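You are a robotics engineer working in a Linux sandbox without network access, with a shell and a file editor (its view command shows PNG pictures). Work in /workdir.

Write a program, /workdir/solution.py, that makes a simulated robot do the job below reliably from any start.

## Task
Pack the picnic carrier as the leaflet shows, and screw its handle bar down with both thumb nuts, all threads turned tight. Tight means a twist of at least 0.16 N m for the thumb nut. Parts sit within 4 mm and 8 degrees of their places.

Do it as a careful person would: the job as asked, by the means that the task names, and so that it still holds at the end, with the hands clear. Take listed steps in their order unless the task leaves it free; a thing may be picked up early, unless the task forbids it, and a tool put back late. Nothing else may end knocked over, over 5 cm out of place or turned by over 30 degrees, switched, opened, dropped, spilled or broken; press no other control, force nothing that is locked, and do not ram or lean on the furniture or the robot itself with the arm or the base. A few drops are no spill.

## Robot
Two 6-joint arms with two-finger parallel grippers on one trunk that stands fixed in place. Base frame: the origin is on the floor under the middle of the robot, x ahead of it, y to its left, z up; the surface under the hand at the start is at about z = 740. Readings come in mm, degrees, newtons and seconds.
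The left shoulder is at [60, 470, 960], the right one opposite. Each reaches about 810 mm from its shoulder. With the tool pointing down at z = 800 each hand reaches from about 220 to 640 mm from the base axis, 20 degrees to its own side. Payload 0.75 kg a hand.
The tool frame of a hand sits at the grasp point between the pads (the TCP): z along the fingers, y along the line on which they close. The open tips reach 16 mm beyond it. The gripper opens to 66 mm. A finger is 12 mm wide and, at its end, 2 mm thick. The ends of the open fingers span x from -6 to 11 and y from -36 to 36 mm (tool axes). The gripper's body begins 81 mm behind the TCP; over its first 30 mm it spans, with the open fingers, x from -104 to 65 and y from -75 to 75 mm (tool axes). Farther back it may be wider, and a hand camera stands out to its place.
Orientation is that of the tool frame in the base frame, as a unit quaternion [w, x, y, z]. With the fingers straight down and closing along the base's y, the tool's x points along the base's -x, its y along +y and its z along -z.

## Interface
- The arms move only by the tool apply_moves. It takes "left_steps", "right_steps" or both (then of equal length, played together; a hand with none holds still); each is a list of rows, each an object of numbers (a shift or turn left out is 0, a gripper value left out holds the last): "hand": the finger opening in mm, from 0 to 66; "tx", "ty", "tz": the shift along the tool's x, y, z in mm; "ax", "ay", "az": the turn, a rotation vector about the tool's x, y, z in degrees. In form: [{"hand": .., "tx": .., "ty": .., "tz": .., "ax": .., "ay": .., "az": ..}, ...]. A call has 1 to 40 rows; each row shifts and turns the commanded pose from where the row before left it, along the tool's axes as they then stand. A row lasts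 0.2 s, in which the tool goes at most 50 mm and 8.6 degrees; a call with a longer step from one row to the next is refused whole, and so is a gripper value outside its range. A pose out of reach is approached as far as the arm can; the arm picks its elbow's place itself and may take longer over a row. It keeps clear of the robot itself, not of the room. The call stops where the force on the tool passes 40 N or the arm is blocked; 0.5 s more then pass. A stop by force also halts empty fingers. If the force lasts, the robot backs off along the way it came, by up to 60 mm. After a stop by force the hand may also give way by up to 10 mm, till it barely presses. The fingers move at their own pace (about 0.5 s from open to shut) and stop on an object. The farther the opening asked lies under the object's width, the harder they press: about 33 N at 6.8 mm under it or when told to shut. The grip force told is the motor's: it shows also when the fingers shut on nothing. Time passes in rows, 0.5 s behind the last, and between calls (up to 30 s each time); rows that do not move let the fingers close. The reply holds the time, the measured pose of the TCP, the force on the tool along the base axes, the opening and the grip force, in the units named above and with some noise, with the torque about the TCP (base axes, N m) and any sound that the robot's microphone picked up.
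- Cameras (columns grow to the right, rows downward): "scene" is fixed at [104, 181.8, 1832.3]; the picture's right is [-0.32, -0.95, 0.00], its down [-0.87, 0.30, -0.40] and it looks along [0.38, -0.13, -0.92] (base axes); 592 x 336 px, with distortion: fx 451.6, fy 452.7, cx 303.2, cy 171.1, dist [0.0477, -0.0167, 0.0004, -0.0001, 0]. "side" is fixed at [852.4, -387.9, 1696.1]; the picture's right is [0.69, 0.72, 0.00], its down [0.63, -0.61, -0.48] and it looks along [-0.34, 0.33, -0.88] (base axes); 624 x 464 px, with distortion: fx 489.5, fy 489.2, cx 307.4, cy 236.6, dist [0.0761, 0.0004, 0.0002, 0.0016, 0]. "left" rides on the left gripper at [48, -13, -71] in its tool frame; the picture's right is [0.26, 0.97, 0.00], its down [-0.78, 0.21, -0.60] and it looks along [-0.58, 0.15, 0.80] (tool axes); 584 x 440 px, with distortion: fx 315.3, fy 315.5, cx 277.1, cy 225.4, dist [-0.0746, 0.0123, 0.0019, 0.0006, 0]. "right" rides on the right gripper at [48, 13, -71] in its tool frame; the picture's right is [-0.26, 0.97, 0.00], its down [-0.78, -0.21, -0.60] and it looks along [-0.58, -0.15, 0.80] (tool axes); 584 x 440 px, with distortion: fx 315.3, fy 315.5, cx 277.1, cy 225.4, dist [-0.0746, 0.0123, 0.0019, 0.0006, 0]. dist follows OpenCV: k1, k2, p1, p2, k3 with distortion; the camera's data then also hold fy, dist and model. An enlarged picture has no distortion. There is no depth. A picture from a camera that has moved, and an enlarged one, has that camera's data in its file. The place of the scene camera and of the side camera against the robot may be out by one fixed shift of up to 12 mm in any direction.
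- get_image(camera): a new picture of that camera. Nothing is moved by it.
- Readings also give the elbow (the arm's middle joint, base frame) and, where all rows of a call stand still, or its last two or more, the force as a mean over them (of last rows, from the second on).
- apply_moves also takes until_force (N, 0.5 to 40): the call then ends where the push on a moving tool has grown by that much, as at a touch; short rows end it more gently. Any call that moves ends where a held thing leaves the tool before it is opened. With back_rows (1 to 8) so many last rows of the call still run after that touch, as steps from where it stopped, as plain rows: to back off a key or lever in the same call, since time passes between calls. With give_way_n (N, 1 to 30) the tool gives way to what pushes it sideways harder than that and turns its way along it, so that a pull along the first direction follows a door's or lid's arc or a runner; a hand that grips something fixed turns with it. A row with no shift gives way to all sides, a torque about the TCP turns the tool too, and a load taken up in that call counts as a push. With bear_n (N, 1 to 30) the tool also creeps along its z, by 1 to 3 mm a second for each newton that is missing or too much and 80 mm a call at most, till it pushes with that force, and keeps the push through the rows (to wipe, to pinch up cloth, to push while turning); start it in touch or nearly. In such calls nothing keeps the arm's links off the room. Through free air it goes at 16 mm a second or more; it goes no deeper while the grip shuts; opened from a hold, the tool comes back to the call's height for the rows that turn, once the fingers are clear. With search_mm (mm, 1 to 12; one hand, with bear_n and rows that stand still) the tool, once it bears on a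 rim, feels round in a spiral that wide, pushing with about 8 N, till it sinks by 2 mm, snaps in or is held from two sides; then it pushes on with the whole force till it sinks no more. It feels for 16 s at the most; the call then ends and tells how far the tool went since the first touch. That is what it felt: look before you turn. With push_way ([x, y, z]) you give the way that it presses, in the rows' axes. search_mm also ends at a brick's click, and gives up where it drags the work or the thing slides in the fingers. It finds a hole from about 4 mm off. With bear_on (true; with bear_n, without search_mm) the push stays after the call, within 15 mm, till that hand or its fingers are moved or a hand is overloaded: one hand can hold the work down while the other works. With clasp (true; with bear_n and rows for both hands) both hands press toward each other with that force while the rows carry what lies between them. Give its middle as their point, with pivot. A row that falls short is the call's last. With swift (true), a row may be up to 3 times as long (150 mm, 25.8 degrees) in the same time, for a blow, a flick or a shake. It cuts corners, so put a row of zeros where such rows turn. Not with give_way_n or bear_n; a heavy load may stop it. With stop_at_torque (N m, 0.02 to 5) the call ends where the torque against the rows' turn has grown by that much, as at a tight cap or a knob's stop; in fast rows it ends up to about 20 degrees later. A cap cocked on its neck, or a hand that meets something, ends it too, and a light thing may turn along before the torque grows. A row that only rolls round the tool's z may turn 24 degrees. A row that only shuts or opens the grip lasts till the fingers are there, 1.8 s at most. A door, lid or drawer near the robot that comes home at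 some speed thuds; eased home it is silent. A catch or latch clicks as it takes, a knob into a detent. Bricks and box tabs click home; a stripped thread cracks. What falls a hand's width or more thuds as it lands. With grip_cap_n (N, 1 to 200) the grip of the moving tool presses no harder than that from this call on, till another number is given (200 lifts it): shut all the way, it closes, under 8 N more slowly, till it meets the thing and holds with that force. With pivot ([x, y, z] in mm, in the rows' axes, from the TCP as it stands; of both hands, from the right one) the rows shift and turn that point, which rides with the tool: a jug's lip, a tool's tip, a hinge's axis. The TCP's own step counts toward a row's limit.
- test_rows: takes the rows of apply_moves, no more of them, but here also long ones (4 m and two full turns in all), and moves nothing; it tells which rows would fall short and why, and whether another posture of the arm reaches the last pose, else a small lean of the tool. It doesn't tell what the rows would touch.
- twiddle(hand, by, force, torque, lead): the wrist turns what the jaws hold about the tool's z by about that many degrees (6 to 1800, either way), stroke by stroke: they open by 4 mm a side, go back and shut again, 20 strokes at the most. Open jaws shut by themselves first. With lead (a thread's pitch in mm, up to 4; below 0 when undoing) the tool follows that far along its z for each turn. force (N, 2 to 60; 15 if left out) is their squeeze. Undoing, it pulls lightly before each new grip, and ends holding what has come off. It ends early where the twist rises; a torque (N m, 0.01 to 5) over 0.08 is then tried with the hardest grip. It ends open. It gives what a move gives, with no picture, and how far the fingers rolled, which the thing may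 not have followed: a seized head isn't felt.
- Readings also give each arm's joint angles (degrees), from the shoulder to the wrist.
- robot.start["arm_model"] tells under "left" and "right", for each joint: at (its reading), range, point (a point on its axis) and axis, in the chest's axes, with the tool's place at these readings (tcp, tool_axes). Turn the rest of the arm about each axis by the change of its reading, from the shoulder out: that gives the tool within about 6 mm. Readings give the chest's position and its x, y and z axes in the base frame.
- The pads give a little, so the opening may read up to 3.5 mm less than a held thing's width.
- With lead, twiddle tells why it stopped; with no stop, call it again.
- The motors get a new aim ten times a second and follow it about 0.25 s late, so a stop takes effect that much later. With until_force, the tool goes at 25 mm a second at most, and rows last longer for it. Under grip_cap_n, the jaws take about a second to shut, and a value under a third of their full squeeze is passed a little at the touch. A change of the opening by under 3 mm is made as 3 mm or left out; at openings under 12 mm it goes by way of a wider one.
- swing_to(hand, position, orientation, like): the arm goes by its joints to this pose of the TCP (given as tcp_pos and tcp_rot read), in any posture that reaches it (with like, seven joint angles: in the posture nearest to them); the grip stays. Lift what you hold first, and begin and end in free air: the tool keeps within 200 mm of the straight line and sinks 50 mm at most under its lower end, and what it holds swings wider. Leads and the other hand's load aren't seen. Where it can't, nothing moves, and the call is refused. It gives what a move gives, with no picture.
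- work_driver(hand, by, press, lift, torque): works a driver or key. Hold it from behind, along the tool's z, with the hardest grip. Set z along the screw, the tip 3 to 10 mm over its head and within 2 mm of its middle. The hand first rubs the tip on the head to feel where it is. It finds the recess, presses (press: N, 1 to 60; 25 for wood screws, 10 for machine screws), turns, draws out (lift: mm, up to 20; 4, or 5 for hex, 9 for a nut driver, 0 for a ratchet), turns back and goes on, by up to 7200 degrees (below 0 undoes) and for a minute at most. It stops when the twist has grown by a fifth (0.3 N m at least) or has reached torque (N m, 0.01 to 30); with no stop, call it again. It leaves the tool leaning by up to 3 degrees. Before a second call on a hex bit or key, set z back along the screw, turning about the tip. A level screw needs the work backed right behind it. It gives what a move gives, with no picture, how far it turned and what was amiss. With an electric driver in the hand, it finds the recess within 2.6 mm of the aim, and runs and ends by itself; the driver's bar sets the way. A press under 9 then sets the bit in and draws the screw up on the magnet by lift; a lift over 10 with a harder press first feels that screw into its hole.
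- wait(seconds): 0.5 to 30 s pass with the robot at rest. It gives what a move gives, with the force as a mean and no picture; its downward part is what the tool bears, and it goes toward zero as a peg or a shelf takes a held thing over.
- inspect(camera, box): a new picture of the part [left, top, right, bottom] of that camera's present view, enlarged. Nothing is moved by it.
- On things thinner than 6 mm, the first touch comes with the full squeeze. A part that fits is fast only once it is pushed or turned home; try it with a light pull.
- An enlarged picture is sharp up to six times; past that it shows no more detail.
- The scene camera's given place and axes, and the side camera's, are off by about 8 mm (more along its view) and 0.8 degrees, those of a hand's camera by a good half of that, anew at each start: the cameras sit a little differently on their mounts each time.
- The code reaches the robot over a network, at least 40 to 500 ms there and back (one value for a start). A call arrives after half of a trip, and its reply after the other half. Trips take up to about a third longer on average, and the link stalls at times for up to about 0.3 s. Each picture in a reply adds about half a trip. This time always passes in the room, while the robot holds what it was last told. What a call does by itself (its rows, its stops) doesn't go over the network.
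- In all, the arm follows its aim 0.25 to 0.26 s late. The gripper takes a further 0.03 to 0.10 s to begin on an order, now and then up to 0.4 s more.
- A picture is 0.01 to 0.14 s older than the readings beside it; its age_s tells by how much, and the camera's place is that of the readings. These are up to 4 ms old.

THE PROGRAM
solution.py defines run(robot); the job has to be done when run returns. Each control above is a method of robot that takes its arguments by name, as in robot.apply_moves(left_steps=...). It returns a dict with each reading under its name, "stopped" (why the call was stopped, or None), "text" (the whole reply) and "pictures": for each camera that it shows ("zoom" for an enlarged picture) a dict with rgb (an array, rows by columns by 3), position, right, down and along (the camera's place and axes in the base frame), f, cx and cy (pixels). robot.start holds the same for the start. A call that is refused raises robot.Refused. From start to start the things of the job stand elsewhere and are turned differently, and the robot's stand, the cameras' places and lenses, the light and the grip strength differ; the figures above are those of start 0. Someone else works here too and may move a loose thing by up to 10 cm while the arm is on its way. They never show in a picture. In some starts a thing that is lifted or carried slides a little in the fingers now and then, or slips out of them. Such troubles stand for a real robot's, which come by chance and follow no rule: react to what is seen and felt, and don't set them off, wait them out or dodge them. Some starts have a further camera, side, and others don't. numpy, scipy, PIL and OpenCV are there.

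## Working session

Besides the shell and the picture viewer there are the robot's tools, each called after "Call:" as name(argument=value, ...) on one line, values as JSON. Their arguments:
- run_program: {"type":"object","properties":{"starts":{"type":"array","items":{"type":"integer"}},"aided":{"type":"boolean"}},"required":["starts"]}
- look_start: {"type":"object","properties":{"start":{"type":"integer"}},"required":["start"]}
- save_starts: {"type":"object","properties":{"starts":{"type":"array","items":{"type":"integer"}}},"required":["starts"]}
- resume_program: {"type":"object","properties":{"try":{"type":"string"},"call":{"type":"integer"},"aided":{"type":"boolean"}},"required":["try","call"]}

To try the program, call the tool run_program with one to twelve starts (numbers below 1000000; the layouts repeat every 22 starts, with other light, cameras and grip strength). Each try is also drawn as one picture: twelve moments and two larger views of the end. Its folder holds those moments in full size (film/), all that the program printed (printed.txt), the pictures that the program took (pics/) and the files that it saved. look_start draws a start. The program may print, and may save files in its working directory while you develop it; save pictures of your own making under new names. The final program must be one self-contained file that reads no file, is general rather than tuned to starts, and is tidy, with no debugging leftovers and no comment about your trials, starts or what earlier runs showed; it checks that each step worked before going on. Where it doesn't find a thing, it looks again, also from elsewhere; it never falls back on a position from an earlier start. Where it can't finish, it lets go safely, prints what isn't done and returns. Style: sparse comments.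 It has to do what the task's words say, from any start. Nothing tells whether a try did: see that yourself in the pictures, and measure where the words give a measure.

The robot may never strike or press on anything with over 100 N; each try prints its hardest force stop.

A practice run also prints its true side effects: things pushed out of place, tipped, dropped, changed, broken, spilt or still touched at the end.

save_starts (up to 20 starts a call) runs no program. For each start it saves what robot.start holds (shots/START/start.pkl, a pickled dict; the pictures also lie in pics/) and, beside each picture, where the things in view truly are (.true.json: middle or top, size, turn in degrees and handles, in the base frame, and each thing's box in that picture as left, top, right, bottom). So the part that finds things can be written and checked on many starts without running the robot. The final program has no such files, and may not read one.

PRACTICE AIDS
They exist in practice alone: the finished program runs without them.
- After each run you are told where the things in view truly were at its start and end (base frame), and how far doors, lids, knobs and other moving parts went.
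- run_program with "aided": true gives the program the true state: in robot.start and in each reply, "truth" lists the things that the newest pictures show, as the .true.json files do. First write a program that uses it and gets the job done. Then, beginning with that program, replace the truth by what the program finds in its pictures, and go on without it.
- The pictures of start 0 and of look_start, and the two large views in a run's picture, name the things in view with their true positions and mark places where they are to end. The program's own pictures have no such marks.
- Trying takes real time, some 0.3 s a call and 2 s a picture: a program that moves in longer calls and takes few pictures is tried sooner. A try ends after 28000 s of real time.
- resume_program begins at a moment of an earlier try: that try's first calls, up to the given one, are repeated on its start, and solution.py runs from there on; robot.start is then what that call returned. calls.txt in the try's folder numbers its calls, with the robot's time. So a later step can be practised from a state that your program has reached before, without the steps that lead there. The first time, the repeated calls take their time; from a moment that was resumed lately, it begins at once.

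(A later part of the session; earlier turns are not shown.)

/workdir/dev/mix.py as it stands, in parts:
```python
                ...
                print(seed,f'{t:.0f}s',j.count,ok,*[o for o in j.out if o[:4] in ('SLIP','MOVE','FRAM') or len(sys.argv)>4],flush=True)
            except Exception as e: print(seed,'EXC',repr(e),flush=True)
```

Call:
run_program(starts=[142,143,144,145,146,148,149,150,151,152,153,154], aided=true)

```text
start 142: the program ran to its end; ended at 1740 s after 981 calls; force stops 0; side effects: none; picture: runs/059_start142/film.png
truly, at the start (base frame, mm): carrier frame middle [431.0, 75.0, 836.0], turned 151.0 degrees; green tier middle [642.0, 474.0, 763.0], turned 104.0 degrees; white tier middle [390.0, 535.0, 763.0], turned -99.0 degrees; pink tier middle [614.0, 319.0, 763.0], turned -72.0 degrees; cross divider middle [516.0, -206.0, 755.0], turned 3.0 degrees; tier lid middle [383.0, 288.0, 754.0], turned -115.0 degrees; sake flask middle [427.0, -415.0, 798.0], turned 8.0 degrees; sake cup middle [397.0, -105.0, 754.0], turned 99.0 degrees; sake flask middle [292.0, -283.0, 798.0], turned -172.0 degrees; sake cup middle [636.0, 160.0, 754.0], turned -125.0 degrees; spice shaker middle [618.0, -105.0, 780.0], turned -149.0 degrees; handle bar middle [477.0, -350.0, 765.0], turned 0.0 degrees; thumb nut middle [616.0, -241.0, 748.0], turned 143.0 degrees; thumb nut middle [321.0, -213.0, 748.0], turned 111.0 degrees
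truly, at the end (base frame, mm): carrier frame middle [335.0, -22.0, 836.0], turned 89.0 degrees; green tier middle [335.0, -69.0, 778.0], turned -1.0 degrees; white tier middle [335.0, -70.0, 820.0], turned 89.0 degrees; pink tier middle [335.0, -69.0, 862.0], turned 179.0 degrees; cross divider middle [334.0, -69.0, 778.0], turned 89.0 degrees; tier lid middle [335.0, -68.0, 895.0], turned 179.0 degrees; sake flask middle [303.0, 24.0, 812.0], turned 164.0 degrees; sake cup middle [303.0, 24.0, 864.0], turned 158.0 degrees; sake flask middle [370.0, 23.0, 812.0], turned -128.0 degrees; sake cup middle [369.0, 24.0, 864.0], turned 160.0 degrees; spice shaker middle [337.0, 69.0, 794.0], turned -102.0 degrees; handle bar middle [336.0, -21.0, 938.0], turned 89.0 degrees; thumb nut middle [338.0, 97.0, 931.0], turned -68.0 degrees; thumb nut middle [333.0, -141.0, 931.0], turned -117.0 degrees
Starting the step over: the nut is no longer under the hand.
Starting the step over: the nut stands elsewhere.
Starting the step over: the flask slipped from the hand.
FINISHED real 1555
RSS 342 calls 982 time 1740.0
END []

start 143: the program ran to its end; ended at 1684 s after 861 calls; force stops 0; side effects: none; picture: runs/059_start143/film.png
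truly, at the start (base frame, mm): carrier frame middle [478.0, 9.0, 836.0], turned -92.0 degrees; green tier middle [635.0, 430.0, 763.0], turned 167.0 degrees; white tier middle [464.0, 518.0, 763.0], turned -1.0 degrees; pink tier middle [567.0, 269.0, 763.0], turned -97.0 degrees; cross divider middle [329.0, -73.0, 755.0], turned -10.0 degrees; tier lid middle [363.0, 319.0, 754.0], turned 144.0 degrees; sake flask middle [542.0, -252.0, 798.0], turned -93.0 degrees; sake cup middle [363.0, 106.0, 754.0], turned 4.0 degrees; sake flask middle [649.0, -250.0, 798.0], turned -67.0 degrees; sake cup middle [698.0, -429.0, 754.0], turned -118.0 degrees; spice shaker middle [614.0, -122.0, 780.0], turned 71.0 degrees; handle bar middle [443.0, -356.0, 765.0], turned -22.0 degrees; thumb nut middle [368.0, -171.0, 748.0], turned 162.0 degrees; thumb nut middle [301.0, -234.0, 748.0], turned -177.0 degrees
truly, at the end (base frame, mm): carrier frame middle [339.0, 23.0, 836.0], turned -90.0 degrees; green tier middle [339.0, 69.0, 778.0], turned -90.0 degrees; white tier middle [339.0, 69.0, 820.0], turned -90.0 degrees; pink tier middle [339.0, 70.0, 862.0], turned 0.0 degrees; cross divider middle [339.0, 68.0, 778.0], turned -180.0 degrees; tier lid middle [339.0, 69.0, 895.0], turned 90.0 degrees; sake flask middle [372.0, -25.0, 812.0], turned 42.0 degrees; sake cup middle [307.0, -25.0, 864.0], turned -11.0 degrees; sake flask middle [306.0, -25.0, 812.0], turned 40.0 degrees; sake cup middle [372.0, -24.0, 864.0], turned -13.0 degrees; spice shaker middle [340.0, -69.0, 794.0], turned -34.0 degrees; handle bar middle [339.0, 22.0, 938.0], turned 91.0 degrees; thumb nut middle [338.0, 142.0, 931.0], turned 22.0 degrees; thumb nut middle [339.0, -96.0, 931.0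], turned -72.0 degrees
FINISHED real 1412
RSS 342 calls 862 time 1683.9
END []

start 144: the program ran to its end; ended at 1528 s after 839 calls; force stops 0; side effects: none; picture: runs/059_start144/film.png
truly, at the start (base frame, mm): carrier frame middle [428.0, 207.0, 836.0], turned 2.0 degrees; green tier middle [587.0, 584.0, 763.0], turned 6.0 degrees; white tier middle [374.0, 567.0, 763.0], turned -79.0 degrees; pink tier middle [586.0, 402.0, 763.0], turned -73.0 degrees; cross divider middle [416.0, -99.0, 755.0], turned -106.0 degrees; tier lid middle [388.0, 386.0, 754.0], turned 3.0 degrees; sake flask middle [576.0, -115.0, 798.0], turned -127.0 degrees; sake cup middle [414.0, 15.0, 754.0], turned 151.0 degrees; sake flask middle [296.0, -156.0, 798.0], turned -44.0 degrees; sake cup middle [578.0, -11.0, 754.0], turned 0.0 degrees; spice shaker middle [464.0, 77.0, 780.0], turned -78.0 degrees; handle bar middle [497.0, -313.0, 765.0], turned -175.0 degrees; thumb nut middle [380.0, -241.0, 748.0], turned 6.0 degrees; thumb nut middle [458.0, -219.0, 748.0], turned 77.0 degrees
truly, at the end (base frame, mm): carrier frame middle [342.0, 57.0, 836.0], turned -91.0 degrees; green tier middle [343.0, 103.0, 778.0], turned -1.0 degrees; white tier middle [343.0, 103.0, 820.0], turned 179.0 degrees; pink tier middle [343.0, 104.0, 862.0], turned 179.0 degrees; cross divider middle [344.0, 103.0, 778.0], turned -91.0 degrees; tier lid middle [342.0, 103.0, 895.0], turned -91.0 degrees; sake flask middle [374.0, 9.0, 812.0], turned -52.0 degrees; sake cup middle [375.0, 8.0, 864.0], turned 76.0 degrees; sake flask middle [308.0, 11.0, 812.0], turned -134.0 degrees; sake cup middle [307.0, 11.0, 864.0], turned 59.0 degrees; spice shaker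 middle [340.0, -35.0, 794.0], turned -90.0 degrees; handle bar middle [342.0, 58.0, 938.0], turned -91.0 degrees; thumb nut middle [340.0, -62.0, 931.0], turned -15.0 degrees; thumb nut middle [344.0, 176.0, 931.0], turned -121.0 degrees
FINISHED real 1410
RSS 344 calls 840 time 1527.8
END []

start 145: the program ran to its end; ended at 1419 s after 803 calls; force stops 0; side effects: none; picture: runs/059_start145/film.png
truly, at the start (base frame, mm): carrier frame middle [424.0, 7.0, 836.0], turned 175.0 degrees; green tier middle [629.0, 323.0, 763.0], turned 20.0 degrees; white tier middle [368.0, 376.0, 763.0], turned -53.0 degrees; pink tier middle [586.0, 170.0, 763.0], turned -90.0 degrees; cross divider middle [513.0, -167.0, 755.0], turned 57.0 degrees; tier lid middle [363.0, 205.0, 754.0], turned -126.0 degrees; sake flask middle [638.0, -140.0, 798.0], turned 40.0 degrees; sake cup middle [379.0, -167.0, 754.0], turned 140.0 degrees; sake flask middle [288.0, -214.0, 798.0], turned -35.0 degrees; sake cup middle [669.0, -364.0, 754.0], turned 42.0 degrees; spice shaker middle [349.0, -356.0, 780.0], turned -8.0 degrees; handle bar middle [481.0, -440.0, 765.0], turned 52.0 degrees; thumb nut middle [293.0, -108.0, 748.0], turned -50.0 degrees; thumb nut middle [395.0, -286.0, 748.0], turned -146.0 degrees
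truly, at the end (base frame, mm): carrier frame middle [393.0, 30.0, 836.0], turned -131.0 degrees; green tier middle [424.0, 66.0, 778.0], turned 139.0 degrees; white tier middle [423.0, 65.0, 820.0], turned -131.0 degrees; pink tier middle [423.0, 65.0, 862.0], turned 139.0 degrees; cross divider middle [424.0, 65.0, 778.0], turned 49.0 degrees; tier lid middle [424.0, 66.0, 895.0], turned 49.0 degrees; sake flask middle [338.0, 16.0, 812.0], turned -61.0 degrees; sake cup middle [387.0, -27.0, 864.0], turned -158.0 degrees; sake flask middle [388.0, -27.0, 812.0], turned 45.0 degrees; sake cup middle [338.0, 16.0, 864.0], turned 60.0 degrees; spice shaker middle [334.0, -38.0, 794.0], turned 146.0 degrees; handle bar middle [394.0, 31.0, 938.0], turned 49.0 degrees; thumb nut middle [471.0, 120.0, 931.0], turned -95.0 degrees; thumb nut middle [315.0, -60.0, 931.0], turned 18.0 degrees
Starting the step over: the pink tier is no longer under the hand.
Starting the step over: the pink tier stands elsewhere.
FINISHED real 1316
RSS 352 calls 804 time 1419.2
END []

start 146: the program ran to its end; ended at 1761 s after 901 calls; force stops 0; side effects: none; picture: runs/059_start146/film.png
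truly, at the start (base frame, mm): carrier frame middle [488.0, -7.0, 836.0], turned -96.0 degrees; green tier middle [600.0, 402.0, 763.0], turned -63.0 degrees; white tier middle [399.0, 403.0, 763.0], turned 53.0 degrees; pink tier middle [512.0, 232.0, 763.0], turned 142.0 degrees; cross divider middle [318.0, -301.0, 755.0], turned -162.0 degrees; tier lid middle [359.0, 230.0, 754.0], turned 88.0 degrees; sake flask middle [362.0, 29.0, 798.0], turned -21.0 degrees; sake cup middle [516.0, -242.0, 754.0], turned 169.0 degrees; sake flask middle [452.0, -347.0, 798.0], turned 115.0 degrees; sake cup middle [644.0, -122.0, 754.0], turned -157.0 degrees; spice shaker middle [575.0, -373.0, 780.0], turned 172.0 degrees; handle bar middle [474.0, -443.0, 765.0], turned -2.0 degrees; thumb nut middle [659.0, -254.0, 748.0], turned -10.0 degrees; thumb nut middle [292.0, -58.0, 748.0], turned 156.0 degrees
truly, at the end (base frame, mm): carrier frame middle [394.0, -40.0, 836.0], turned -75.0 degrees; green tier middle [382.0, 5.0, 778.0], turned -75.0 degrees; white tier middle [382.0, 5.0, 820.0], turned -75.0 degrees; pink tier middle [382.0, 5.0, 862.0], turned 105.0 degrees; cross divider middle [381.0, 4.0, 778.0], turned 105.0 degrees; tier lid middle [381.0, 5.0, 895.0], turned 105.0 degrees; sake flask middle [374.0, -95.0, 812.0], turned 129.0 degrees; sake cup middle [439.0, -77.0, 864.0], turned 137.0 degrees; sake flask middle [439.0, -78.0, 812.0], turned 114.0 degrees; sake cup middle [374.0, -94.0, 864.0], turned 51.0 degrees; spice shaker middle [418.0, -128.0, 794.0], turned 98.0 degrees; handle bar middle [393.0, -42.0, 938.0], turned 105.0 degrees; thumb nut middle [363.0, 75.0, 931.0], turned 35.0 degrees; thumb nut middle [425.0, -155.0, 931.0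], turned -122.0 degrees
Starting the step over: the nut is no longer under the hand.
Starting the step over: the nut is not as it was.
FINISHED real 1454
RSS 343 calls 902 time 1760.4
END []

start 148: the program ran to its end; ended at 1734 s after 961 calls; force stops 0; side effects: none; picture: runs/059_start148/film.png
truly, at the start (base frame, mm): carrier frame middle [453.0, -17.0, 836.0], turned -89.0 degrees; green tier middle [647.0, 424.0, 763.0], turned -166.0 degrees; white tier middle [452.0, 439.0, 763.0], turned -8.0 degrees; pink tier middle [571.0, 234.0, 763.0], turned -172.0 degrees; cross divider middle [370.0, -318.0, 755.0], turned -84.0 degrees; tier lid middle [278.0, 206.0, 754.0], turned -96.0 degrees; sake flask middle [568.0, 104.0, 798.0], turned 161.0 degrees; sake cup middle [303.0, -200.0, 754.0], turned 85.0 degrees; sake flask middle [341.0, -123.0, 798.0], turned -13.0 degrees; sake cup middle [549.0, -296.0, 754.0], turned -138.0 degrees; spice shaker middle [500.0, -227.0, 780.0], turned 8.0 degrees; handle bar middle [506.0, -487.0, 765.0], turned 110.0 degrees; thumb nut middle [571.0, -78.0, 748.0], turned -151.0 degrees; thumb nut middle [302.0, -58.0, 748.0], turned 135.0 degrees
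truly, at the end (base frame, mm): carrier frame middle [342.0, -6.0, 836.0], turned -76.0 degrees; green tier middle [331.0, 40.0, 778.0], turned -76.0 degrees; white tier middle [331.0, 39.0, 820.0], turned 14.0 degrees; pink tier middle [331.0, 39.0, 862.0], turned 104.0 degrees; cross divider middle [331.0, 40.0, 778.0], turned -166.0 degrees; tier lid middle [330.0, 39.0, 895.0], turned 104.0 degrees; sake flask middle [386.0, -44.0, 812.0], turned 130.0 degrees; sake cup middle [320.0, -59.0, 864.0], turned 84.0 degrees; sake flask middle [321.0, -59.0, 812.0], turned 47.0 degrees; sake cup middle [385.0, -44.0, 864.0], turned -49.0 degrees; spice shaker middle [363.0, -94.0, 794.0], turned -100.0 degrees; handle bar middle [341.0, -7.0, 938.0], turned -77.0 degrees; thumb nut middle [370.0, -121.0, 931.0], turned 10.0 degrees; thumb nut middle [314.0, 110.0, 931.0], turned -90.0 degrees
Starting the step over: the pink tier is no longer under the hand.
Starting the step over: the pink tier stands elsewhere.
Starting the step over: the shaker has slid too far in the fingers.
FINISHED real 1459
RSS 345 calls 962 time 1733.8
END []

start 149: the program ran to its end; ended at 1621 s after 850 calls; force stops 0; side effects: none; picture: runs/059_start149/film.png
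truly, at the start (base frame, mm): carrier frame middle [469.0, 36.0, 836.0], turned -93.0 degrees; green tier middle [579.0, 516.0, 763.0], turned -155.0 degrees; white tier middle [397.0, 502.0, 763.0], turned -68.0 degrees; pink tier middle [563.0, 282.0, 763.0], turned 27.0 degrees; cross divider middle [316.0, 105.0, 755.0], turned 158.0 degrees; tier lid middle [378.0, 254.0, 754.0], turned 92.0 degrees; sake flask middle [680.0, -253.0, 798.0], turned 91.0 degrees; sake cup middle [296.0, -350.0, 754.0], turned 27.0 degrees; sake flask middle [522.0, -212.0, 798.0], turned -168.0 degrees; sake cup middle [329.0, -272.0, 754.0], turned -37.0 degrees; spice shaker middle [595.0, -189.0, 780.0], turned -90.0 degrees; handle bar middle [607.0, -458.0, 765.0], turned -163.0 degrees; thumb nut middle [386.0, -163.0, 748.0], turned 121.0 degrees; thumb nut middle [330.0, -113.0, 748.0], turned -27.0 degrees; leaflet middle [773.0, 155.0, 873.0], turned -93.0 degrees
truly, at the end (base frame, mm): carrier frame middle [344.0, -1.0, 836.0], turned -90.0 degrees; green tier middle [344.0, 45.0, 778.0], turned -180.0 degrees; white tier middle [344.0, 46.0, 820.0], turned -180.0 degrees; pink tier middle [344.0, 45.0, 862.0], turned -90.0 degrees; cross divider middle [344.0, 45.0, 778.0], turned -179.0 degrees; tier lid middle [343.0, 46.0, 895.0], turned 0.0 degrees; sake flask middle [376.0, -49.0, 812.0], turned -58.0 degrees; sake cup middle [377.0, -49.0, 864.0], turned 102.0 degrees; sake flask middle [311.0, -47.0, 812.0], turned 147.0 degrees; sake cup middle [311.0, -48.0, 864.0], turned -95.0 degrees; spice shaker middle [344.0, -92.0, 794.0], turned 162.0 degrees; handle bar middle [344.0, -1.0, 938.0], turned -90.0 degrees; thumb nut middle [344.0, -120.0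, 931.0], turned 106.0 degrees; thumb nut middle [343.0, 118.0, 931.0], turned -63.0 degrees
Starting the step over: the pink tier stands elsewhere.
FINISHED real 1359
RSS 340 calls 851 time 1620.8
END []

start 150: the program ran to its end; ended at 2036 s after 1007 calls; force stops 0; side effects: none; picture: runs/059_start150/film.png
truly, at the start (base frame, mm): carrier frame middle [440.0, 19.0, 836.0], turned 0.0 degrees; green tier middle [710.0, 406.0, 763.0], turned -113.0 degrees; white tier middle [493.0, 476.0, 763.0], turned 91.0 degrees; pink tier middle [579.0, 210.0, 763.0], turned 115.0 degrees; cross divider middle [320.0, -211.0, 755.0], turned 107.0 degrees; tier lid middle [351.0, 276.0, 754.0], turned -60.0 degrees; sake flask middle [643.0, 81.0, 798.0], turned -142.0 degrees; sake cup middle [495.0, -104.0, 754.0], turned -64.0 degrees; sake flask middle [487.0, -200.0, 798.0], turned -160.0 degrees; sake cup middle [628.0, -90.0, 754.0], turned -44.0 degrees; spice shaker middle [631.0, -279.0, 780.0], turned -107.0 degrees; handle bar middle [461.0, -372.0, 765.0], turned -14.0 degrees; thumb nut middle [280.0, -84.0, 748.0], turned 77.0 degrees; thumb nut middle [413.0, -100.0, 748.0], turned 81.0 degrees
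truly, at the end (base frame, mm): carrier frame middle [333.0, -19.0, 836.0], turned 90.0 degrees; green tier middle [334.0, -66.0, 778.0], turned 180.0 degrees; white tier middle [333.0, -66.0, 820.0], turned 179.0 degrees; pink tier middle [333.0, -66.0, 862.0], turned -1.0 degrees; cross divider middle [333.0, -66.0, 778.0], turned -90.0 degrees; tier lid middle [333.0, -65.0, 895.0], turned -1.0 degrees; sake flask middle [367.0, 28.0, 812.0], turned -22.0 degrees; sake cup middle [299.0, 27.0, 864.0], turned 118.0 degrees; sake flask middle [300.0, 28.0, 812.0], turned -40.0 degrees; sake cup middle [366.0, 28.0, 864.0], turned -98.0 degrees; spice shaker middle [334.0, 72.0, 794.0], turned -47.0 degrees; handle bar middle [333.0, -19.0, 938.0], turned 89.0 degrees; thumb nut middle [332.0, -138.0, 931.0], turned 137.0 degrees; thumb nut middle [334.0, 100.0, 931.0], turned -69.0 degrees
Starting the step over: the cup slipped from the hand.
Starting the step over: the bar slipped from the hand.
FINISHED real 1713
RSS 343 calls 1008 time 2036.2
END []

start 151: the program ran to its end; ended at 1528 s after 858 calls; force stops 0; side effects: none; picture: runs/059_start151/film.png
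truly, at the start (base frame, mm): carrier frame middle [490.0, -32.0, 836.0], turned -87.0 degrees; green tier middle [689.0, 368.0, 763.0], turned -21.0 degrees; white tier middle [440.0, 441.0, 763.0], turned 16.0 degrees; pink tier middle [490.0, 209.0, 763.0], turned -90.0 degrees; cross divider middle [386.0, -302.0, 755.0], turned -107.0 degrees; tier lid middle [304.0, 121.0, 754.0], turned -173.0 degrees; sake flask middle [338.0, -106.0, 798.0], turned 105.0 degrees; sake cup middle [300.0, -3.0, 754.0], turned 155.0 degrees; sake flask middle [631.0, -332.0, 798.0], turned 88.0 degrees; sake cup middle [533.0, -232.0, 754.0], turned 127.0 degrees; spice shaker middle [378.0, -469.0, 780.0], turned -166.0 degrees; handle bar middle [593.0, -496.0, 765.0], turned -4.0 degrees; thumb nut middle [648.0, -128.0, 748.0], turned 12.0 degrees; thumb nut middle [655.0, -426.0, 748.0], turned -134.0 degrees
truly, at the end (base frame, mm): carrier frame middle [376.0, -112.0, 836.0], turned -18.0 degrees; green tier middle [332.0, -98.0, 778.0], turned -108.0 degrees; white tier middle [332.0, -97.0, 820.0], turned 72.0 degrees; pink tier middle [332.0, -97.0, 862.0], turned 162.0 degrees; cross divider middle [333.0, -97.0, 778.0], turned 162.0 degrees; tier lid middle [331.0, -97.0, 895.0], turned -108.0 degrees; sake flask middle [431.0, -94.0, 812.0], turned -49.0 degrees; sake cup middle [412.0, -158.0, 864.0], turned 94.0 degrees; sake flask middle [411.0, -158.0, 812.0], turned 24.0 degrees; sake cup middle [430.0, -96.0, 864.0], turned 47.0 degrees; spice shaker middle [462.0, -140.0, 794.0], turned 137.0 degrees; handle bar middle [377.0, -112.0, 938.0], turned -18.0 degrees; thumb nut middle [489.0, -149.0, 931.0], turned 173.0 degrees; thumb nut middle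 [263.0, -75.0, 931.0], turned 98.0 degrees
FINISHED real 1385
RSS 345 calls 859 time 1527.9
END []

start 152: the program ran to its end; ended at 1413 s after 835 calls; force stops 0; side effects: none; picture: runs/059_start152/film.png
truly, at the start (base frame, mm): carrier frame middle [477.0, 70.0, 836.0], turned -90.0 degrees; green tier middle [683.0, 326.0, 763.0], turned -131.0 degrees; white tier middle [447.0, 483.0, 763.0], turned 43.0 degrees; pink tier middle [515.0, 307.0, 763.0], turned 89.0 degrees; cross divider middle [332.0, -197.0, 755.0], turned 135.0 degrees; tier lid middle [363.0, 305.0, 754.0], turned -15.0 degrees; sake flask middle [608.0, 138.0, 798.0], turned 143.0 degrees; sake cup middle [623.0, -5.0, 754.0], turned -8.0 degrees; sake flask middle [472.0, -292.0, 798.0], turned -5.0 degrees; sake cup middle [370.0, -368.0, 754.0], turned 127.0 degrees; spice shaker middle [519.0, -369.0, 780.0], turned -176.0 degrees; handle bar middle [619.0, -181.0, 765.0], turned 105.0 degrees; thumb nut middle [482.0, -114.0, 748.0], turned -173.0 degrees; thumb nut middle [435.0, -205.0, 748.0], turned -31.0 degrees
truly, at the end (base frame, mm): carrier frame middle [355.0, 7.0, 836.0], turned -90.0 degrees; green tier middle [354.0, 54.0, 778.0], turned -89.0 degrees; white tier middle [355.0, 55.0, 820.0], turned 0.0 degrees; pink tier middle [354.0, 55.0, 862.0], turned 0.0 degrees; cross divider middle [355.0, 53.0, 778.0], turned 90.0 degrees; tier lid middle [354.0, 55.0, 895.0], turned -89.0 degrees; sake flask middle [323.0, -40.0, 812.0], turned -172.0 degrees; sake cup middle [323.0, -41.0, 864.0], turned -157.0 degrees; sake flask middle [389.0, -39.0, 812.0], turned 175.0 degrees; sake cup middle [390.0, -40.0, 864.0], turned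 -38.0 degrees; spice shaker middle [356.0, -84.0, 794.0], turned 93.0 degrees; handle bar middle [355.0, 7.0, 938.0], turned 90.0 degrees; thumb nut middle [354.0, 126.0, 931.0], turned 95.0 degrees; thumb nut middle [356.0, -112.0, 931.0], turned 148.0 degrees
Starting the step over: the frame slipped from the hand.
Starting the step over: the frame slipped from the hand.
FINISHED real 1336
RSS 344 calls 836 time 1413.2
END []

start 153: the program ran to its end; ended at 1640 s after 909 calls; force stops 0; side effects: none; picture: runs/059_start153/film.png
truly, at the start (base frame, mm): carrier frame middle [477.0, 70.0, 836.0], turned -90.0 degrees; green tier middle [573.0, 510.0, 763.0], turned -171.0 degrees; white tier middle [349.0, 496.0, 763.0], turned 147.0 degrees; pink tier middle [571.0, 333.0, 763.0], turned -71.0 degrees; cross divider middle [372.0, -134.0, 755.0], turned -93.0 degrees; tier lid middle [344.0, 305.0, 754.0], turned -105.0 degrees; sake flask middle [609.0, 51.0, 798.0], turned -49.0 degrees; sake cup middle [274.0, -115.0, 754.0], turned 136.0 degrees; sake flask middle [335.0, -18.0, 798.0], turned -31.0 degrees; sake cup middle [440.0, -285.0, 754.0], turned -164.0 degrees; spice shaker middle [738.0, -190.0, 780.0], turned 116.0 degrees; handle bar middle [659.0, -379.0, 765.0], turned -13.0 degrees; thumb nut middle [485.0, -378.0, 748.0], turned -166.0 degrees; thumb nut middle [616.0, -102.0, 748.0], turned -92.0 degrees
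truly, at the end (base frame, mm): carrier frame middle [333.0, 63.0, 836.0], turned -90.0 degrees; green tier middle [334.0, 110.0, 778.0], turned -90.0 degrees; white tier middle [333.0, 110.0, 820.0], turned 180.0 degrees; pink tier middle [334.0, 109.0, 862.0], turned 180.0 degrees; cross divider middle [333.0, 109.0, 778.0], turned -90.0 degrees; tier lid middle [333.0, 110.0, 895.0], turned 0.0 degrees; sake flask middle [299.0, 16.0, 812.0], turned -125.0 degrees; sake cup middle [365.0, 15.0, 864.0], turned 150.0 degrees; sake flask middle [366.0, 15.0, 812.0], turned 178.0 degrees; sake cup middle [299.0, 16.0, 864.0], turned -107.0 degrees; spice shaker middle [332.0, -28.0, 794.0], turned -141.0 degrees; handle bar middle [333.0, 62.0, 938.0], turned 90.0 degrees; thumb nut middle [332.0, -56.0, 931.0], turned -20.0 degrees; thumb nut middle [334.0, 182.0, 931.0], turned 136.0 degrees
Starting the step over: the cup is no longer under the hand.
Starting the step over: the cup stands elsewhere.
FINISHED real 1442
RSS 339 calls 910 time 1639.5
END []

start 154: the program ran to its end; ended at 1499 s after 844 calls; force stops 0; side effects: none; picture: runs/059_start154/film.png
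truly, at the start (base frame, mm): carrier frame middle [502.0, 53.0, 836.0], turned -94.0 degrees; green tier middle [604.0, 469.0, 763.0], turned -87.0 degrees; white tier middle [441.0, 424.0, 763.0], turned 6.0 degrees; pink tier middle [591.0, 286.0, 763.0], turned 99.0 degrees; cross divider middle [347.0, -39.0, 755.0], turned -85.0 degrees; tier lid middle [442.0, 265.0, 754.0], turned -86.0 degrees; sake flask middle [632.0, -129.0, 798.0], turned -117.0 degrees; sake cup middle [663.0, -335.0, 754.0], turned 130.0 degrees; sake flask middle [658.0, -40.0, 798.0], turned 7.0 degrees; sake cup middle [360.0, -164.0, 754.0], turned 135.0 degrees; spice shaker middle [493.0, -141.0, 780.0], turned 19.0 degrees; handle bar middle [443.0, -394.0, 765.0], turned 28.0 degrees; thumb nut middle [288.0, -178.0, 748.0], turned -65.0 degrees; thumb nut middle [508.0, -239.0, 748.0], turned 47.0 degrees
truly, at the end (base frame, mm): carrier frame middle [353.0, 4.0, 836.0], turned -90.0 degrees; green tier middle [353.0, 50.0, 778.0], turned 0.0 degrees; white tier middle [353.0, 51.0, 820.0], turned 90.0 degrees; pink tier middle [353.0, 52.0, 862.0], turned 90.0 degrees; cross divider middle [352.0, 52.0, 778.0], turned 90.0 degrees; tier lid middle [353.0, 52.0, 895.0], turned -90.0 degrees; sake flask middle [320.0, -43.0, 812.0], turned -1.0 degrees; sake cup middle [320.0, -44.0, 864.0], turned 179.0 degrees; sake flask middle [386.0, -43.0, 812.0], turned -99.0 degrees; sake cup middle [386.0, -43.0, 864.0], turned 15.0 degrees; spice shaker middle [352.0, -87.0, 794.0], turned -88.0 degrees; handle bar middle [353.0, 3.0, 938.0], turned 89.0 degrees; thumb nut middle [354.0, 123.0, 931.0], turned -88.0 degrees; thumb nut middle [352.0, -115.0, 931.0], turned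 -162.0 degrees
FINISHED real 1336
RSS 343 calls 845 time 1499.2
END []
```

```bash
cd /workdir; cat dev/tw2.py; python3 dev/tw2.py 059 2>&1 | cut -c1-110; grep -v '^Starting' /tmp/mix2.txt | awk '{print $4}' | sort | uniq -c; grep -v '^Starting' /tmp/mix2.txt | grep -v ' ok'
```

```text
import pickle,sys,glob,re,numpy as np
for r in sorted(glob.glob(f'runs/{sys.argv[1]}*')):
    L=pickle.load(open(f'{r}/log.pkl','rb'))
    for line in open(f'{r}/trace.txt'):
        m=re.match(r'(\d+)   twists ([\d.]+) \[(.*)\]',line)
        if not m: continue
        e=int(m[1]); tw=[float(x) for x in m[3].split()]; out=[]; last=None
        for i,n in enumerate(range(e-len(tw)+1,e+1)):
            name,k,rep=L[n]; side='left' if 'left_steps' in k else 'right'
            tr=rep['truth']; f=[t for t in tr if t['name']=='carrier frame'][0]; p=np.array(rep[side+'_tcp_pos'])
            nut=min([t for t in tr if t['name']=='thumb nut'],key=lambda t:np.linalg.norm(np.array(t['centre'])-p))
            a,q=nut['yaw']-f['yaw'],rep[side+'_joint angles'][-1]
            if last is None: a0,q0,f0=a,q,f['yaw']
            elif abs((a-last+180)%360-180)>.5: out.append(f'{(last-a+180)%360-180:+.0f}@{tw[i]:.2f}')
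            last=a
        print(r[-2:],f'wrist {q-q0:.0f} nut {(a0-a+180)%360-180:.0f} frame {(f0-f["yaw"]+180)%360-180:.0f} max {max(tw):.2f}',' '.join(out)[:130])
42 wrist 7 nut 7 frame 0 max 0.28 +3@0.18 +1@0.21 +1@0.25 +1@0.26 +1@0.28
42 wrist -3 nut 3 frame 0 max 0.35 +2@0.35 +1@0.33
43 wrist 22 nut 2 frame 0 max 0.28 +1@0.19 +1@0.19
43 wrist -9 nut 3 frame 0 max 0.29 +1@0.14 +1@0.24 +1@0.29
44 wrist 3 nut 0 frame 0 max 0.37 
44 wrist -5 nut 1 frame 0 max 0.29 +1@0.29
45 wrist 3 nut 2 frame 0 max 0.46 +1@0.40 +1@0.46
45 wrist -13 nut 0 frame 0 max 0.33 
46 wrist -21 nut 1 frame 0 max 0.29 +1@0.10
46 wrist 3 nut 3 frame 0 max 0.30 +2@0.30 +1@0.29
48 wrist -19 nut 1 frame 0 max 0.30 +1@0.10
48 wrist 22 nut 2 frame 0 max 0.35 +1@0.14 +1@0.30
49 wrist 22 nut 2 frame 0 max 0.30 +1@0.14 +1@0.21
49 wrist -27 nut 5 frame 0 max 0.32 +1@0.24 +1@0.20 +1@0.17 +1@0.18 +1@0.21
50 wrist 20 nut 1 frame 0 max 0.29 +1@0.08
50 wrist -4 nut 4 frame 0 max 0.33 +2@0.25 +1@0.33 +1@0.29
51 wrist 3 nut 0 frame 0 max 0.29 
51 wrist 10 nut 0 frame 0 max 0.31 
52 wrist 12 nut 2 frame 0 max 0.32 +1@0.22 +1@0.32
52 wrist -6 nut 4 frame 0 max 0.29 +1@0.29 +1@0.24 +1@0.23 +1@0.26
53 wrist -16 nut 9 frame 0 max 0.28 +1@0.07 +3@0.16 +1@0.16 +1@0.24 +1@0.21 +1@0.22 +1@0.26
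53 wrist 7 nut 4 frame 0 max 0.30 +1@0.26 +1@0.25 +1@0.23 +1@0.30
54 wrist 21 nut 2 frame 0 max 0.34 +1@0.14 +1@0.34
54 wrist -4 nut 1 frame 0 max 0.28 +1@0.28
      3 TROUBLE
      1 object
     44 ok
2004 EXC TypeError("'NoneType' object is not subscriptable")
2014 28s 2 TROUBLE no grip takes the cup where it is SLIP nut [469. 226.] tilt 0 0 SLIP cup [674. -83.] tilt 97 -63
2030 17s 7 TROUBLE no grip takes the divider where it is FRAME[340.   0.]-90 SLIP divider [364. 132.] tilt 90 23
2036 24s 21 TROUBLE no grip takes the nut where it is FRAME[340.   0.]-90 SLIP shaker [ 381. -135.] tilt 0 0 MOVED shaker [ 357. -240.] SLIP nut [ 371. -148.] tilt 90 -150
```

```bash
cd /workdir && sed -i "s/except Exception as e: print(seed,'EXC',repr(e),flush=True)/except Exception as e: print(seed,'EXC',repr(e),flush=True); len(sys.argv)>4 and traceback.print_exc()/" dev/mix.py && python3 dev/mix.py "[2004]" 0.03 0.04 v 2>&1 | tail -30
```

```text
  File "/workdir/solution.py", line 1867, in persist
    self.recover()
    ~~~~~~~~~~~~^^
  File "/workdir/solution.py", line 2192, in recover
    super().recover()
    ~~~~~~~~~~~~~~~^^
  File "/workdir/solution.py", line 1860, in recover
    self.put_right(part)
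    ~~~~~~~~~~~~~~^^^^^^
  File "/workdir/solution.py", line 2189, in put_right
    super().put_right(part)
    ~~~~~~~~~~~~~~~~~^^^^^^
  File "/workdir/solution.py", line 1829, in put_right
    self.topple(part)
    ~~~~~~~~~~~^^^^^^
  File "/workdir/solution.py", line 1815, in topple
    arm.move(start, 40)
    ~~~~~~~~^^^^^^^^^^^
  File "/workdir/solution.py", line 879, in move
    self.follow(self.line(T, speed), **options)
    ~~~~~~~~~~~^^^^^^^^^^^^^^^^^^^^^^^^^^^^^^^^
  File "/workdir/solution.py", line 866, in follow
    self.play(aims, gap, **options)
    ~~~~~~~~~^^^^^^^^^^^^^^^^^^^^^^
  File "/workdir/solution.py", line 846, in play
    step = offset(aim, self.aim)
  File "/workdir/solution.py", line 63, in offset
    return np.concatenate([A[..., :3, 3] - B[:3, 3], turn_of(A[..., :3, :3] @ B[:3, :3].T)], -1)
                                           ~^^^^^^^
TypeError: 'NoneType' object is not subscriptable
```

```bash
cd /workdir && sed -n 345,420p src/f_plan.py; sed -n 1,262p src/g_cell.py | grep -v '#D$'
```

```text
        leaning[:, :3, :3] = turn(lean * axis[short]) @ leaning[:, :3, :3]
        q[short] = arm.joints(leaning @ inv(foot))
    return q


def route(arm, goal, points, gap, margin=18.0):
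    """Joint positions that lead up, over all the points and down to the joint position goal."""
    start, ends = arm.q, [arm.T, arm.tool(goal)]
    count = int(np.abs(goal - start).max() / 4 + norm((ends[1] - ends[0])[:2, 3]) / 20) + 2
    across = arm.tool(np.linspace(start, goal, count))
    across[:, 2, 3] = np.linspace(ends[0][2, 3], ends[1][2, 3], count)
    slope = 25 * np.abs(np.subtract.outer(np.arange(count), np.arange(count))).clip(1) - 25
    for _ in range(4):
        rises = np.array([rise_of(arm, q, gap, points, margin, arm.load) for q in within_reach(arm, across)])
        if rises.max() < 2:
            break
        across[:, 2, 3] = (across[:, 2, 3] + rises - slope).max(1)
    legs = [np.linspace(a, b, int(abs(a[2, 3] - b[2, 3]) / 10) + 2) for a, b in ((ends[0], across[0]), (across[-1], ends[1]))]
    return within_reach(arm, np.concatenate([legs[0], across, legs[1]]))


def timed(arm, path, speed):
    """The path cut into rows, with gentle ends."""
    T = arm.tool(path)
    length = np.maximum(norm(np.diff(T[:, :3, 3], axis=0), axis=1), (np.abs(np.diff(path, axis=0)) * [6, 6, 6, 6, 6, 4]).max(1))
    along = np.r_[0, np.cumsum(length + 1e-6)]
    pace = np.ones(max(int(np.ceil(along[-1] / (0.2 * speed))), 1))
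    pace = np.convolve(pace, [1, 2, 1])
    stops = np.cumsum(pace) / pace.sum() * along[-1]
    return np.array([np.interp(stops, along, joint) for joint in path.T]).T


class Cell:
    """The arms, the things, and how they are found and moved about."""

    def __init__(self, robot):
        self.robot = robot
        self.arms = [Arm(robot, side) for side in ('left', 'right')]
        for arm in self.arms:
            arm.both = self.arms
        self.frame, self.leaflet = Thing('frame'), Thing('leaflet')
        self.parts = [Thing(name) for name, seats in STEPS for _ in seats]
        self.calibration, self.desk = Calibration(self.arms), DESK
        self.cameras = {name: View(picture) for name, picture in robot.start['pictures'].items() if name in ('scene', 'side')}

    def things(self, *but):
        return [thing for thing in [self.frame, self.leaflet] + self.parts if thing.T is not None and thing not in but]

    def points(self, *but):
        return np.vstack([TRUNK] + [thing.crown for thing in self.things(*but) if not thing.lost])

    def packed(self):
        return [part for part in self.parts if part.seat is not None]

    def carrier(self):
        return Group([(self.frame.shape, np.eye(4))] + [(part.shape, part.seat) for part in self.packed()])

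    def set_frame(self, T):
        self.frame.T = T
        for part in self.packed():
            part.T = T @ part.seat

    def travel(self, arm, T, gap=None, speed=200.0, margin=18.0):
        for other in self.arms:
            if other is not arm and not other.parked:
                self.park(other)
        self.go(arm, within_reach(arm, T[None])[0], gap, speed, margin)
        arm.restate()

    def go(self, arm, q, gap=None, speed=200.0, margin=18.0):
        path = route(arm, q, self.points(arm.load), max(gap or 0, arm.gap), margin)
        arm.follow(timed(arm, path, speed), gap)

    def park(self, arm):
        """Rest the hand by the robot, where it hides least from the scene camera."""
        side, desk = np.sign(arm.shoulder[1]), grid((250, -600), (700, 600), 25)
        rests = [pose((80, side * 225, 1130), spin(2, roll - side * 85.0) @ spin(1, 180.0)) for roll in (0, 50, -50, 100, -100)]
        rest = max(rests, key=lambda T: self.cameras['scene'].unhidden(desk, [(Shape(HAND), T, 10.0)]).sum())
        self.go(arm, arm.joints(rest), None if arm.load else 66, 300.0, 30.0)
        arm.parked = True

    def park_both(self):
        for arm in self.arms:
            if not arm.parked:
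                self.park(arm)

    def furnish(self, view, *but):
        """The view with the known things in it."""
        view = copy.copy(view)
        view.bodies = view.bodies + [(thing.shape, thing.T, 1.0) for thing in self.things(*but) if not thing.lost
                                     and view.inside(view.pixels(put(thing.T, thing.hull.corners)), -60).any()]
        return view

    def fixed_view(self, camera, box=None):
        view = photograph(self.robot, camera, box)
        view.T, view.bodies = self.cameras[camera].T, [body for arm in self.arms for body in bodies_of(arm)]
        return view

    def register(self, views, doubt):
        """Correct the pose that the views share, so that they show the carrier where it is known to be."""
        sights = [(self.furnish(view, self.frame, *self.packed()), self.carrier()) for view in views]
        start = locate(*sights[0], self.frame.T, 35, doubt, (-1.5, 0, 1.5)).T if doubt[0] > 10 else self.frame.T
        fit = Fit(sights, start, doubt, self.frame.T, WIDE)
        if fit.score > 0.3:
            for view in views:
                view.T = self.frame.T @ inv(fit.T) @ view.T
        return fit.score > 0.3

    def overview(self, camera):
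        """The table in nine enlarged pictures."""
        self.park_both()
        wide = self.fixed_view(camera)
        box = wide.box_round(np.vstack([grid(*DESK, 20), grid(*DESK, 20) + 120 * Z]))
        size = (box[2:] - box[:2]) * 0.36
        corners = [box[:2] + (box[2:] - box[:2] - size) * [i, j] for i in (0, 0.5, 1) for j in (0, 0.5, 1)]
        view = mosaic(wide, [self.fixed_view(camera, np.r_[corner, corner + size]) for corner in corners])
        if self.calibration.sights and not self.frame.lost:
            self.register([view], np.array([20, 20, 10, 0.6, 0.6, 0.7]))
            self.cameras[camera].T = view.T
        return view

    def outlooks(self, near):
        """Ever more views of the table: the fixed cameras', then the hands'."""
        for camera in sorted(self.cameras):
            yield self.overview(camera)
        for target in [near] + sorted(grid((350, -450), (650, 500), 180), key=lambda p: norm(p - near)):
            arm = self.arms[int(target[1] < 0)]
            postures = vantages(arm, target)
            if len(postures):
                self.travel(arm, arm.tool(postures[strain(arm, arm.tool(postures)).argmin()]), 66)
                yield arm.look()

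    def close_views(self, thing, T):
        """Enlarged hand views of the thing at T, from three sides."""
        middle, views = put(T, Z * thing.height / 2), []
        arm = self.arms[int(middle[1] < 0)]
        tools = arm.tool(vantages(arm, middle))
        ways = unit((tools @ arm.eye)[:, :3, 3] - middle)
        others = Group([(other.shape, other.T) for other in self.things(thing) if not other.lost])
        cost = strain(arm, tools) / 20 + 0.5 * (others.hit(middle + 0 * ways, ways, 3) < np.inf)
        apart = np.full(len(ways), 0.7)
        for _ in range(min(3, len(ways))):
            k = (apart - cost).argmax()
            apart = np.minimum(apart, norm(ways - ways[k], axis=1))
            self.travel(arm, tools[k], 66)
            views.append(arm.look(arm.look().box_round(middle + np.r_[np.eye(3), -np.eye(3)] * (thing.radius + 60))))
        return views

    def is_twin(self, thing, T):
        middle = Z * thing.height / 2
        return any(norm(put(other.T, middle) - put(T, middle)) < other.radius + 8
                   for other in self.things(thing) if other.name == thing.name and not other.lost)

    def may_stand(self, thing, T):
        """Whether the pose is new: not that of the thing's twin, not found empty before, not within something else."""
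        if self.is_twin(thing, T) or any(norm(T[:3, 3] - p) < 12 for p in thing.not_at):
            return False
        foot = np.r_[put(T, Z * thing.height / 2)[:2], TABLE + 8]
        return not (aground(thing.kind, T) and any(other.holds(foot) for other in self.things(thing) if not other.lost))

    def ground(self, thing, spots):
        """The heights at which the thing would be held up over the spots."""
        points, reach = self.points(thing), 0.6 * min(thing.radius, 77)
        return [points[near, 2].max(initial=TABLE) for near in cKDTree(points[:, :2]).query_ball_point(spots[:, :2], reach)]

    def on_table(self, finder, thing, area, doubt, yaws=None):
        """The thing's best fit on the table, or None."""
        fit = finder.find(thing, *area, doubt, yaws, lambda T: self.may_stand(thing, resting(thing.kind, T)))
        if fit:
            eye, T = finder.view.T[:3, 3], resting(thing.kind, fit.T)
            ray = fit.T[:3, 3] - eye
            fit.T = pose(eye + ray * (T[2, 3] - eye[2]) / ray[2], T[:3, :3])
        return fit

    def study(self, thing, T):
        """The merit and the pose of the thing near T, as close views agree on it."""
        finders = [Finder(self.furnish(view, thing)) for view in self.close_views(thing, T)]
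        p, starts = T[:3, 3], [T] if finders else []
        for finder in finders:
            for fit in finder.adrift(thing, p - 50, p + 50, functools.partial(self.ground, thing))[:4]:
                starts += [shifted(fit.T, k * unit(fit.T[:3, 3] - finder.view.T[:3, 3])) for k in (-15, 0, 15)]
        fits = [consensus(finders, thing, start) for start in starts]
        best = max((fit for fit in fits if not self.is_twin(thing, fit[1])), key=lambda fit: fit[0], default=(0, T))
        merit, T = jiggled(finders, thing, *best)
        return merit, resting(thing.kind, T) if aground(thing.kind, T) else T

    def track_down(self, finder, thing, fit):
        """The merit and the pose of a part that may have dropped, given its best fit on the table."""
        p = thing.T[:3, 3]
        others = finder.adrift(thing, p - 140, p + 140, functools.partial(self.ground, thing))
        fits = [fit] * bool(fit) + [other for other in others if other.merit > 0.2 and self.may_stand(thing, other.T)][:1]
        for lead in sorted(fits, key=lambda lead: -lead.merit):
            if self.may_stand(thing, lead.T):
                merit, T = self.study(thing, lead.T)
                if merit > 0.17:
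                    return 1.0, T
                thing.not_at.append(lead.T[:3, 3])
        return 0, None

    def seek(self, finder, view, thing):
        """The merit and the pose of the thing's best likeness in the view."""
        finder.view = self.furnish(view, thing, *self.packed() * (thing is self.frame))
        doubt = np.array([15, 15, 6, 0.5, 0.5, 6])
        if thing is self.frame and self.packed():
            fit = max((locate(finder.view, self.carrier(), shifted(thing.T, (x, y, 0)), 50, doubt, range(-28, 29, 4))
                       for x in (-70, 0, 70) for y in (-70, 0, 70)), key=lambda fit: fit.score * (fit.count > 200))
            return fit.score * (fit.score > 0.4 and fit.count > 200), resting('frame', fit.T)
        if thing is self.leaflet:
            fit = self.on_table(finder, thing, ((640, -400), (950, 400)), doubt, range(-12, 13, 3))
        else:
            fit = self.on_table(finder, thing, np.clip(self.desk + [[-110], [110]], *DESK), doubt)
        if thing.shaken and thing in self.parts:
            return self.track_down(finder, thing, fit)
        return (fit.merit, fit.T) if fit else (0, None)

    def search(self, wanted):
        """Find the lost ones of these things. A doubtful likeness counts only when no view shows a better one."""
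        missing = sorted((thing for thing in wanted if thing.lost), key=lambda thing: (thing.kind == 'shaker', -thing.radius))
        near = np.r_[next((thing.T[:2, 3] for thing in missing if thing.T is not None), (450, 0)), TABLE]
        doubtful = []
        for view in self.outlooks(near) if missing else ():
            finder = Finder(view)
            for thing in (thing for thing in missing if thing.lost):
                merit, T = self.seek(finder, view, thing)
                if merit > 0.32:
                    thing.T, thing.lost = T, False
                elif merit:
                    doubtful.append((merit, thing, T))
            if not any(thing.lost for thing in missing):
                break
        for _, thing, T in sorted(doubtful, key=lambda sighting: -sighting[0]):
            if thing.lost and self.may_stand(thing, T):
                thing.T, thing.lost = T, False
        self.set_frame(self.frame.T)
        for thing in (thing for thing in missing if thing.lost):
            mishap, thing.not_at = Again if thing.not_at else Trouble, []
            raise mishap(f'the {thing.name} is nowhere to be seen')

    def calibrate(self, count):
        """Look at the frame from several sides with each hand."""
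        key, doubt = len(self.calibration.places), np.array([20, 20, 20, 5, 5, 5])
        for arm in self.arms:
            views = []
            for k, q in enumerate(telling_views(arm, self.frame.T, count)):
                self.travel(arm, arm.tool(q), (66, 30, 50)[k % 3], 300.0)
                views.append(arm.look())
            if key == 0:
                self.calibration.set_mount(arm, find_mount(arm, views))
            earlier = list(self.calibration.sights)
            for _ in range(2):
                self.calibration.sights = list(earlier)
                for view in views:
                    F = self.calibration.places.get(key, self.frame.T)
                    fit = Finder(self.furnish(arm.hang(view), self.frame)).find(
                        self.frame, F[:2, 3] - 90, F[:2, 3] + 90, doubt, yaw_of(F) + np.arange(-9, 10, 3))
                    if fit and fit.score > 0.4:
                        self.calibration.add(arm, view, fit, key)
                        self.calibration.solve()
            if self.calibration.agreeing(arm, key) < count / 2:
                self.calibration.sights, self.frame.lost = earlier, True
                self.calibration.solve()
                raise Again(f'the {arm.side} hand does not see the frame')
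        self.set_frame(self.calibration.places[key])

    def spot(self, view, thing):
        """Find a loose thing in a hand's view, at or near where it was. Returns the score, 0 if that place is out of sight."""
        finder, was, p = Finder(self.furnish(view, thing)), thing.T, thing.T[:3, 3]
        radius, doubt = (10, ON_TABLE) if aground(thing.kind, was) else (5, ADRIFT / 8)
        fit = finder.rate(thing, locate(finder.view, thing.shape, was, radius, doubt), True)
        hidden, least = fit.shown < 0.3, 0.13 if thing.shaken else 0.17
        if fit.merit < 0.45 and not hidden:
            other = self.on_table(finder, thing, (p - 125, p + 125), ON_TABLE)
            if other and other.merit > fit.merit and (other.score > 1.25 * fit.score or fit.merit < least):
                fit = other
        if fit.merit < least and hidden:
            return 0
        if fit.merit < least or abs(tilt_of(fit.T) - tilt_of(was)) > 10:
            thing.lose()
            raise Again(f'the {thing.name} is not as it was')
        T = resting(thing.kind, fit.T) if aground(thing.kind, fit.T) else fit.T
        spun = yaw_of(inv(was) @ T)
        thing.T, thing.lost = T @ level((0, 0, 0), wrap(spun, thing.shape.period or 1e-6) - spun), False
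        return fit.score
```

```bash
cd /workdir && pkill -f mix.py; rm -rf runs/0[0-3]*/pics; du -sh runs
```

```text
14G	runs
```

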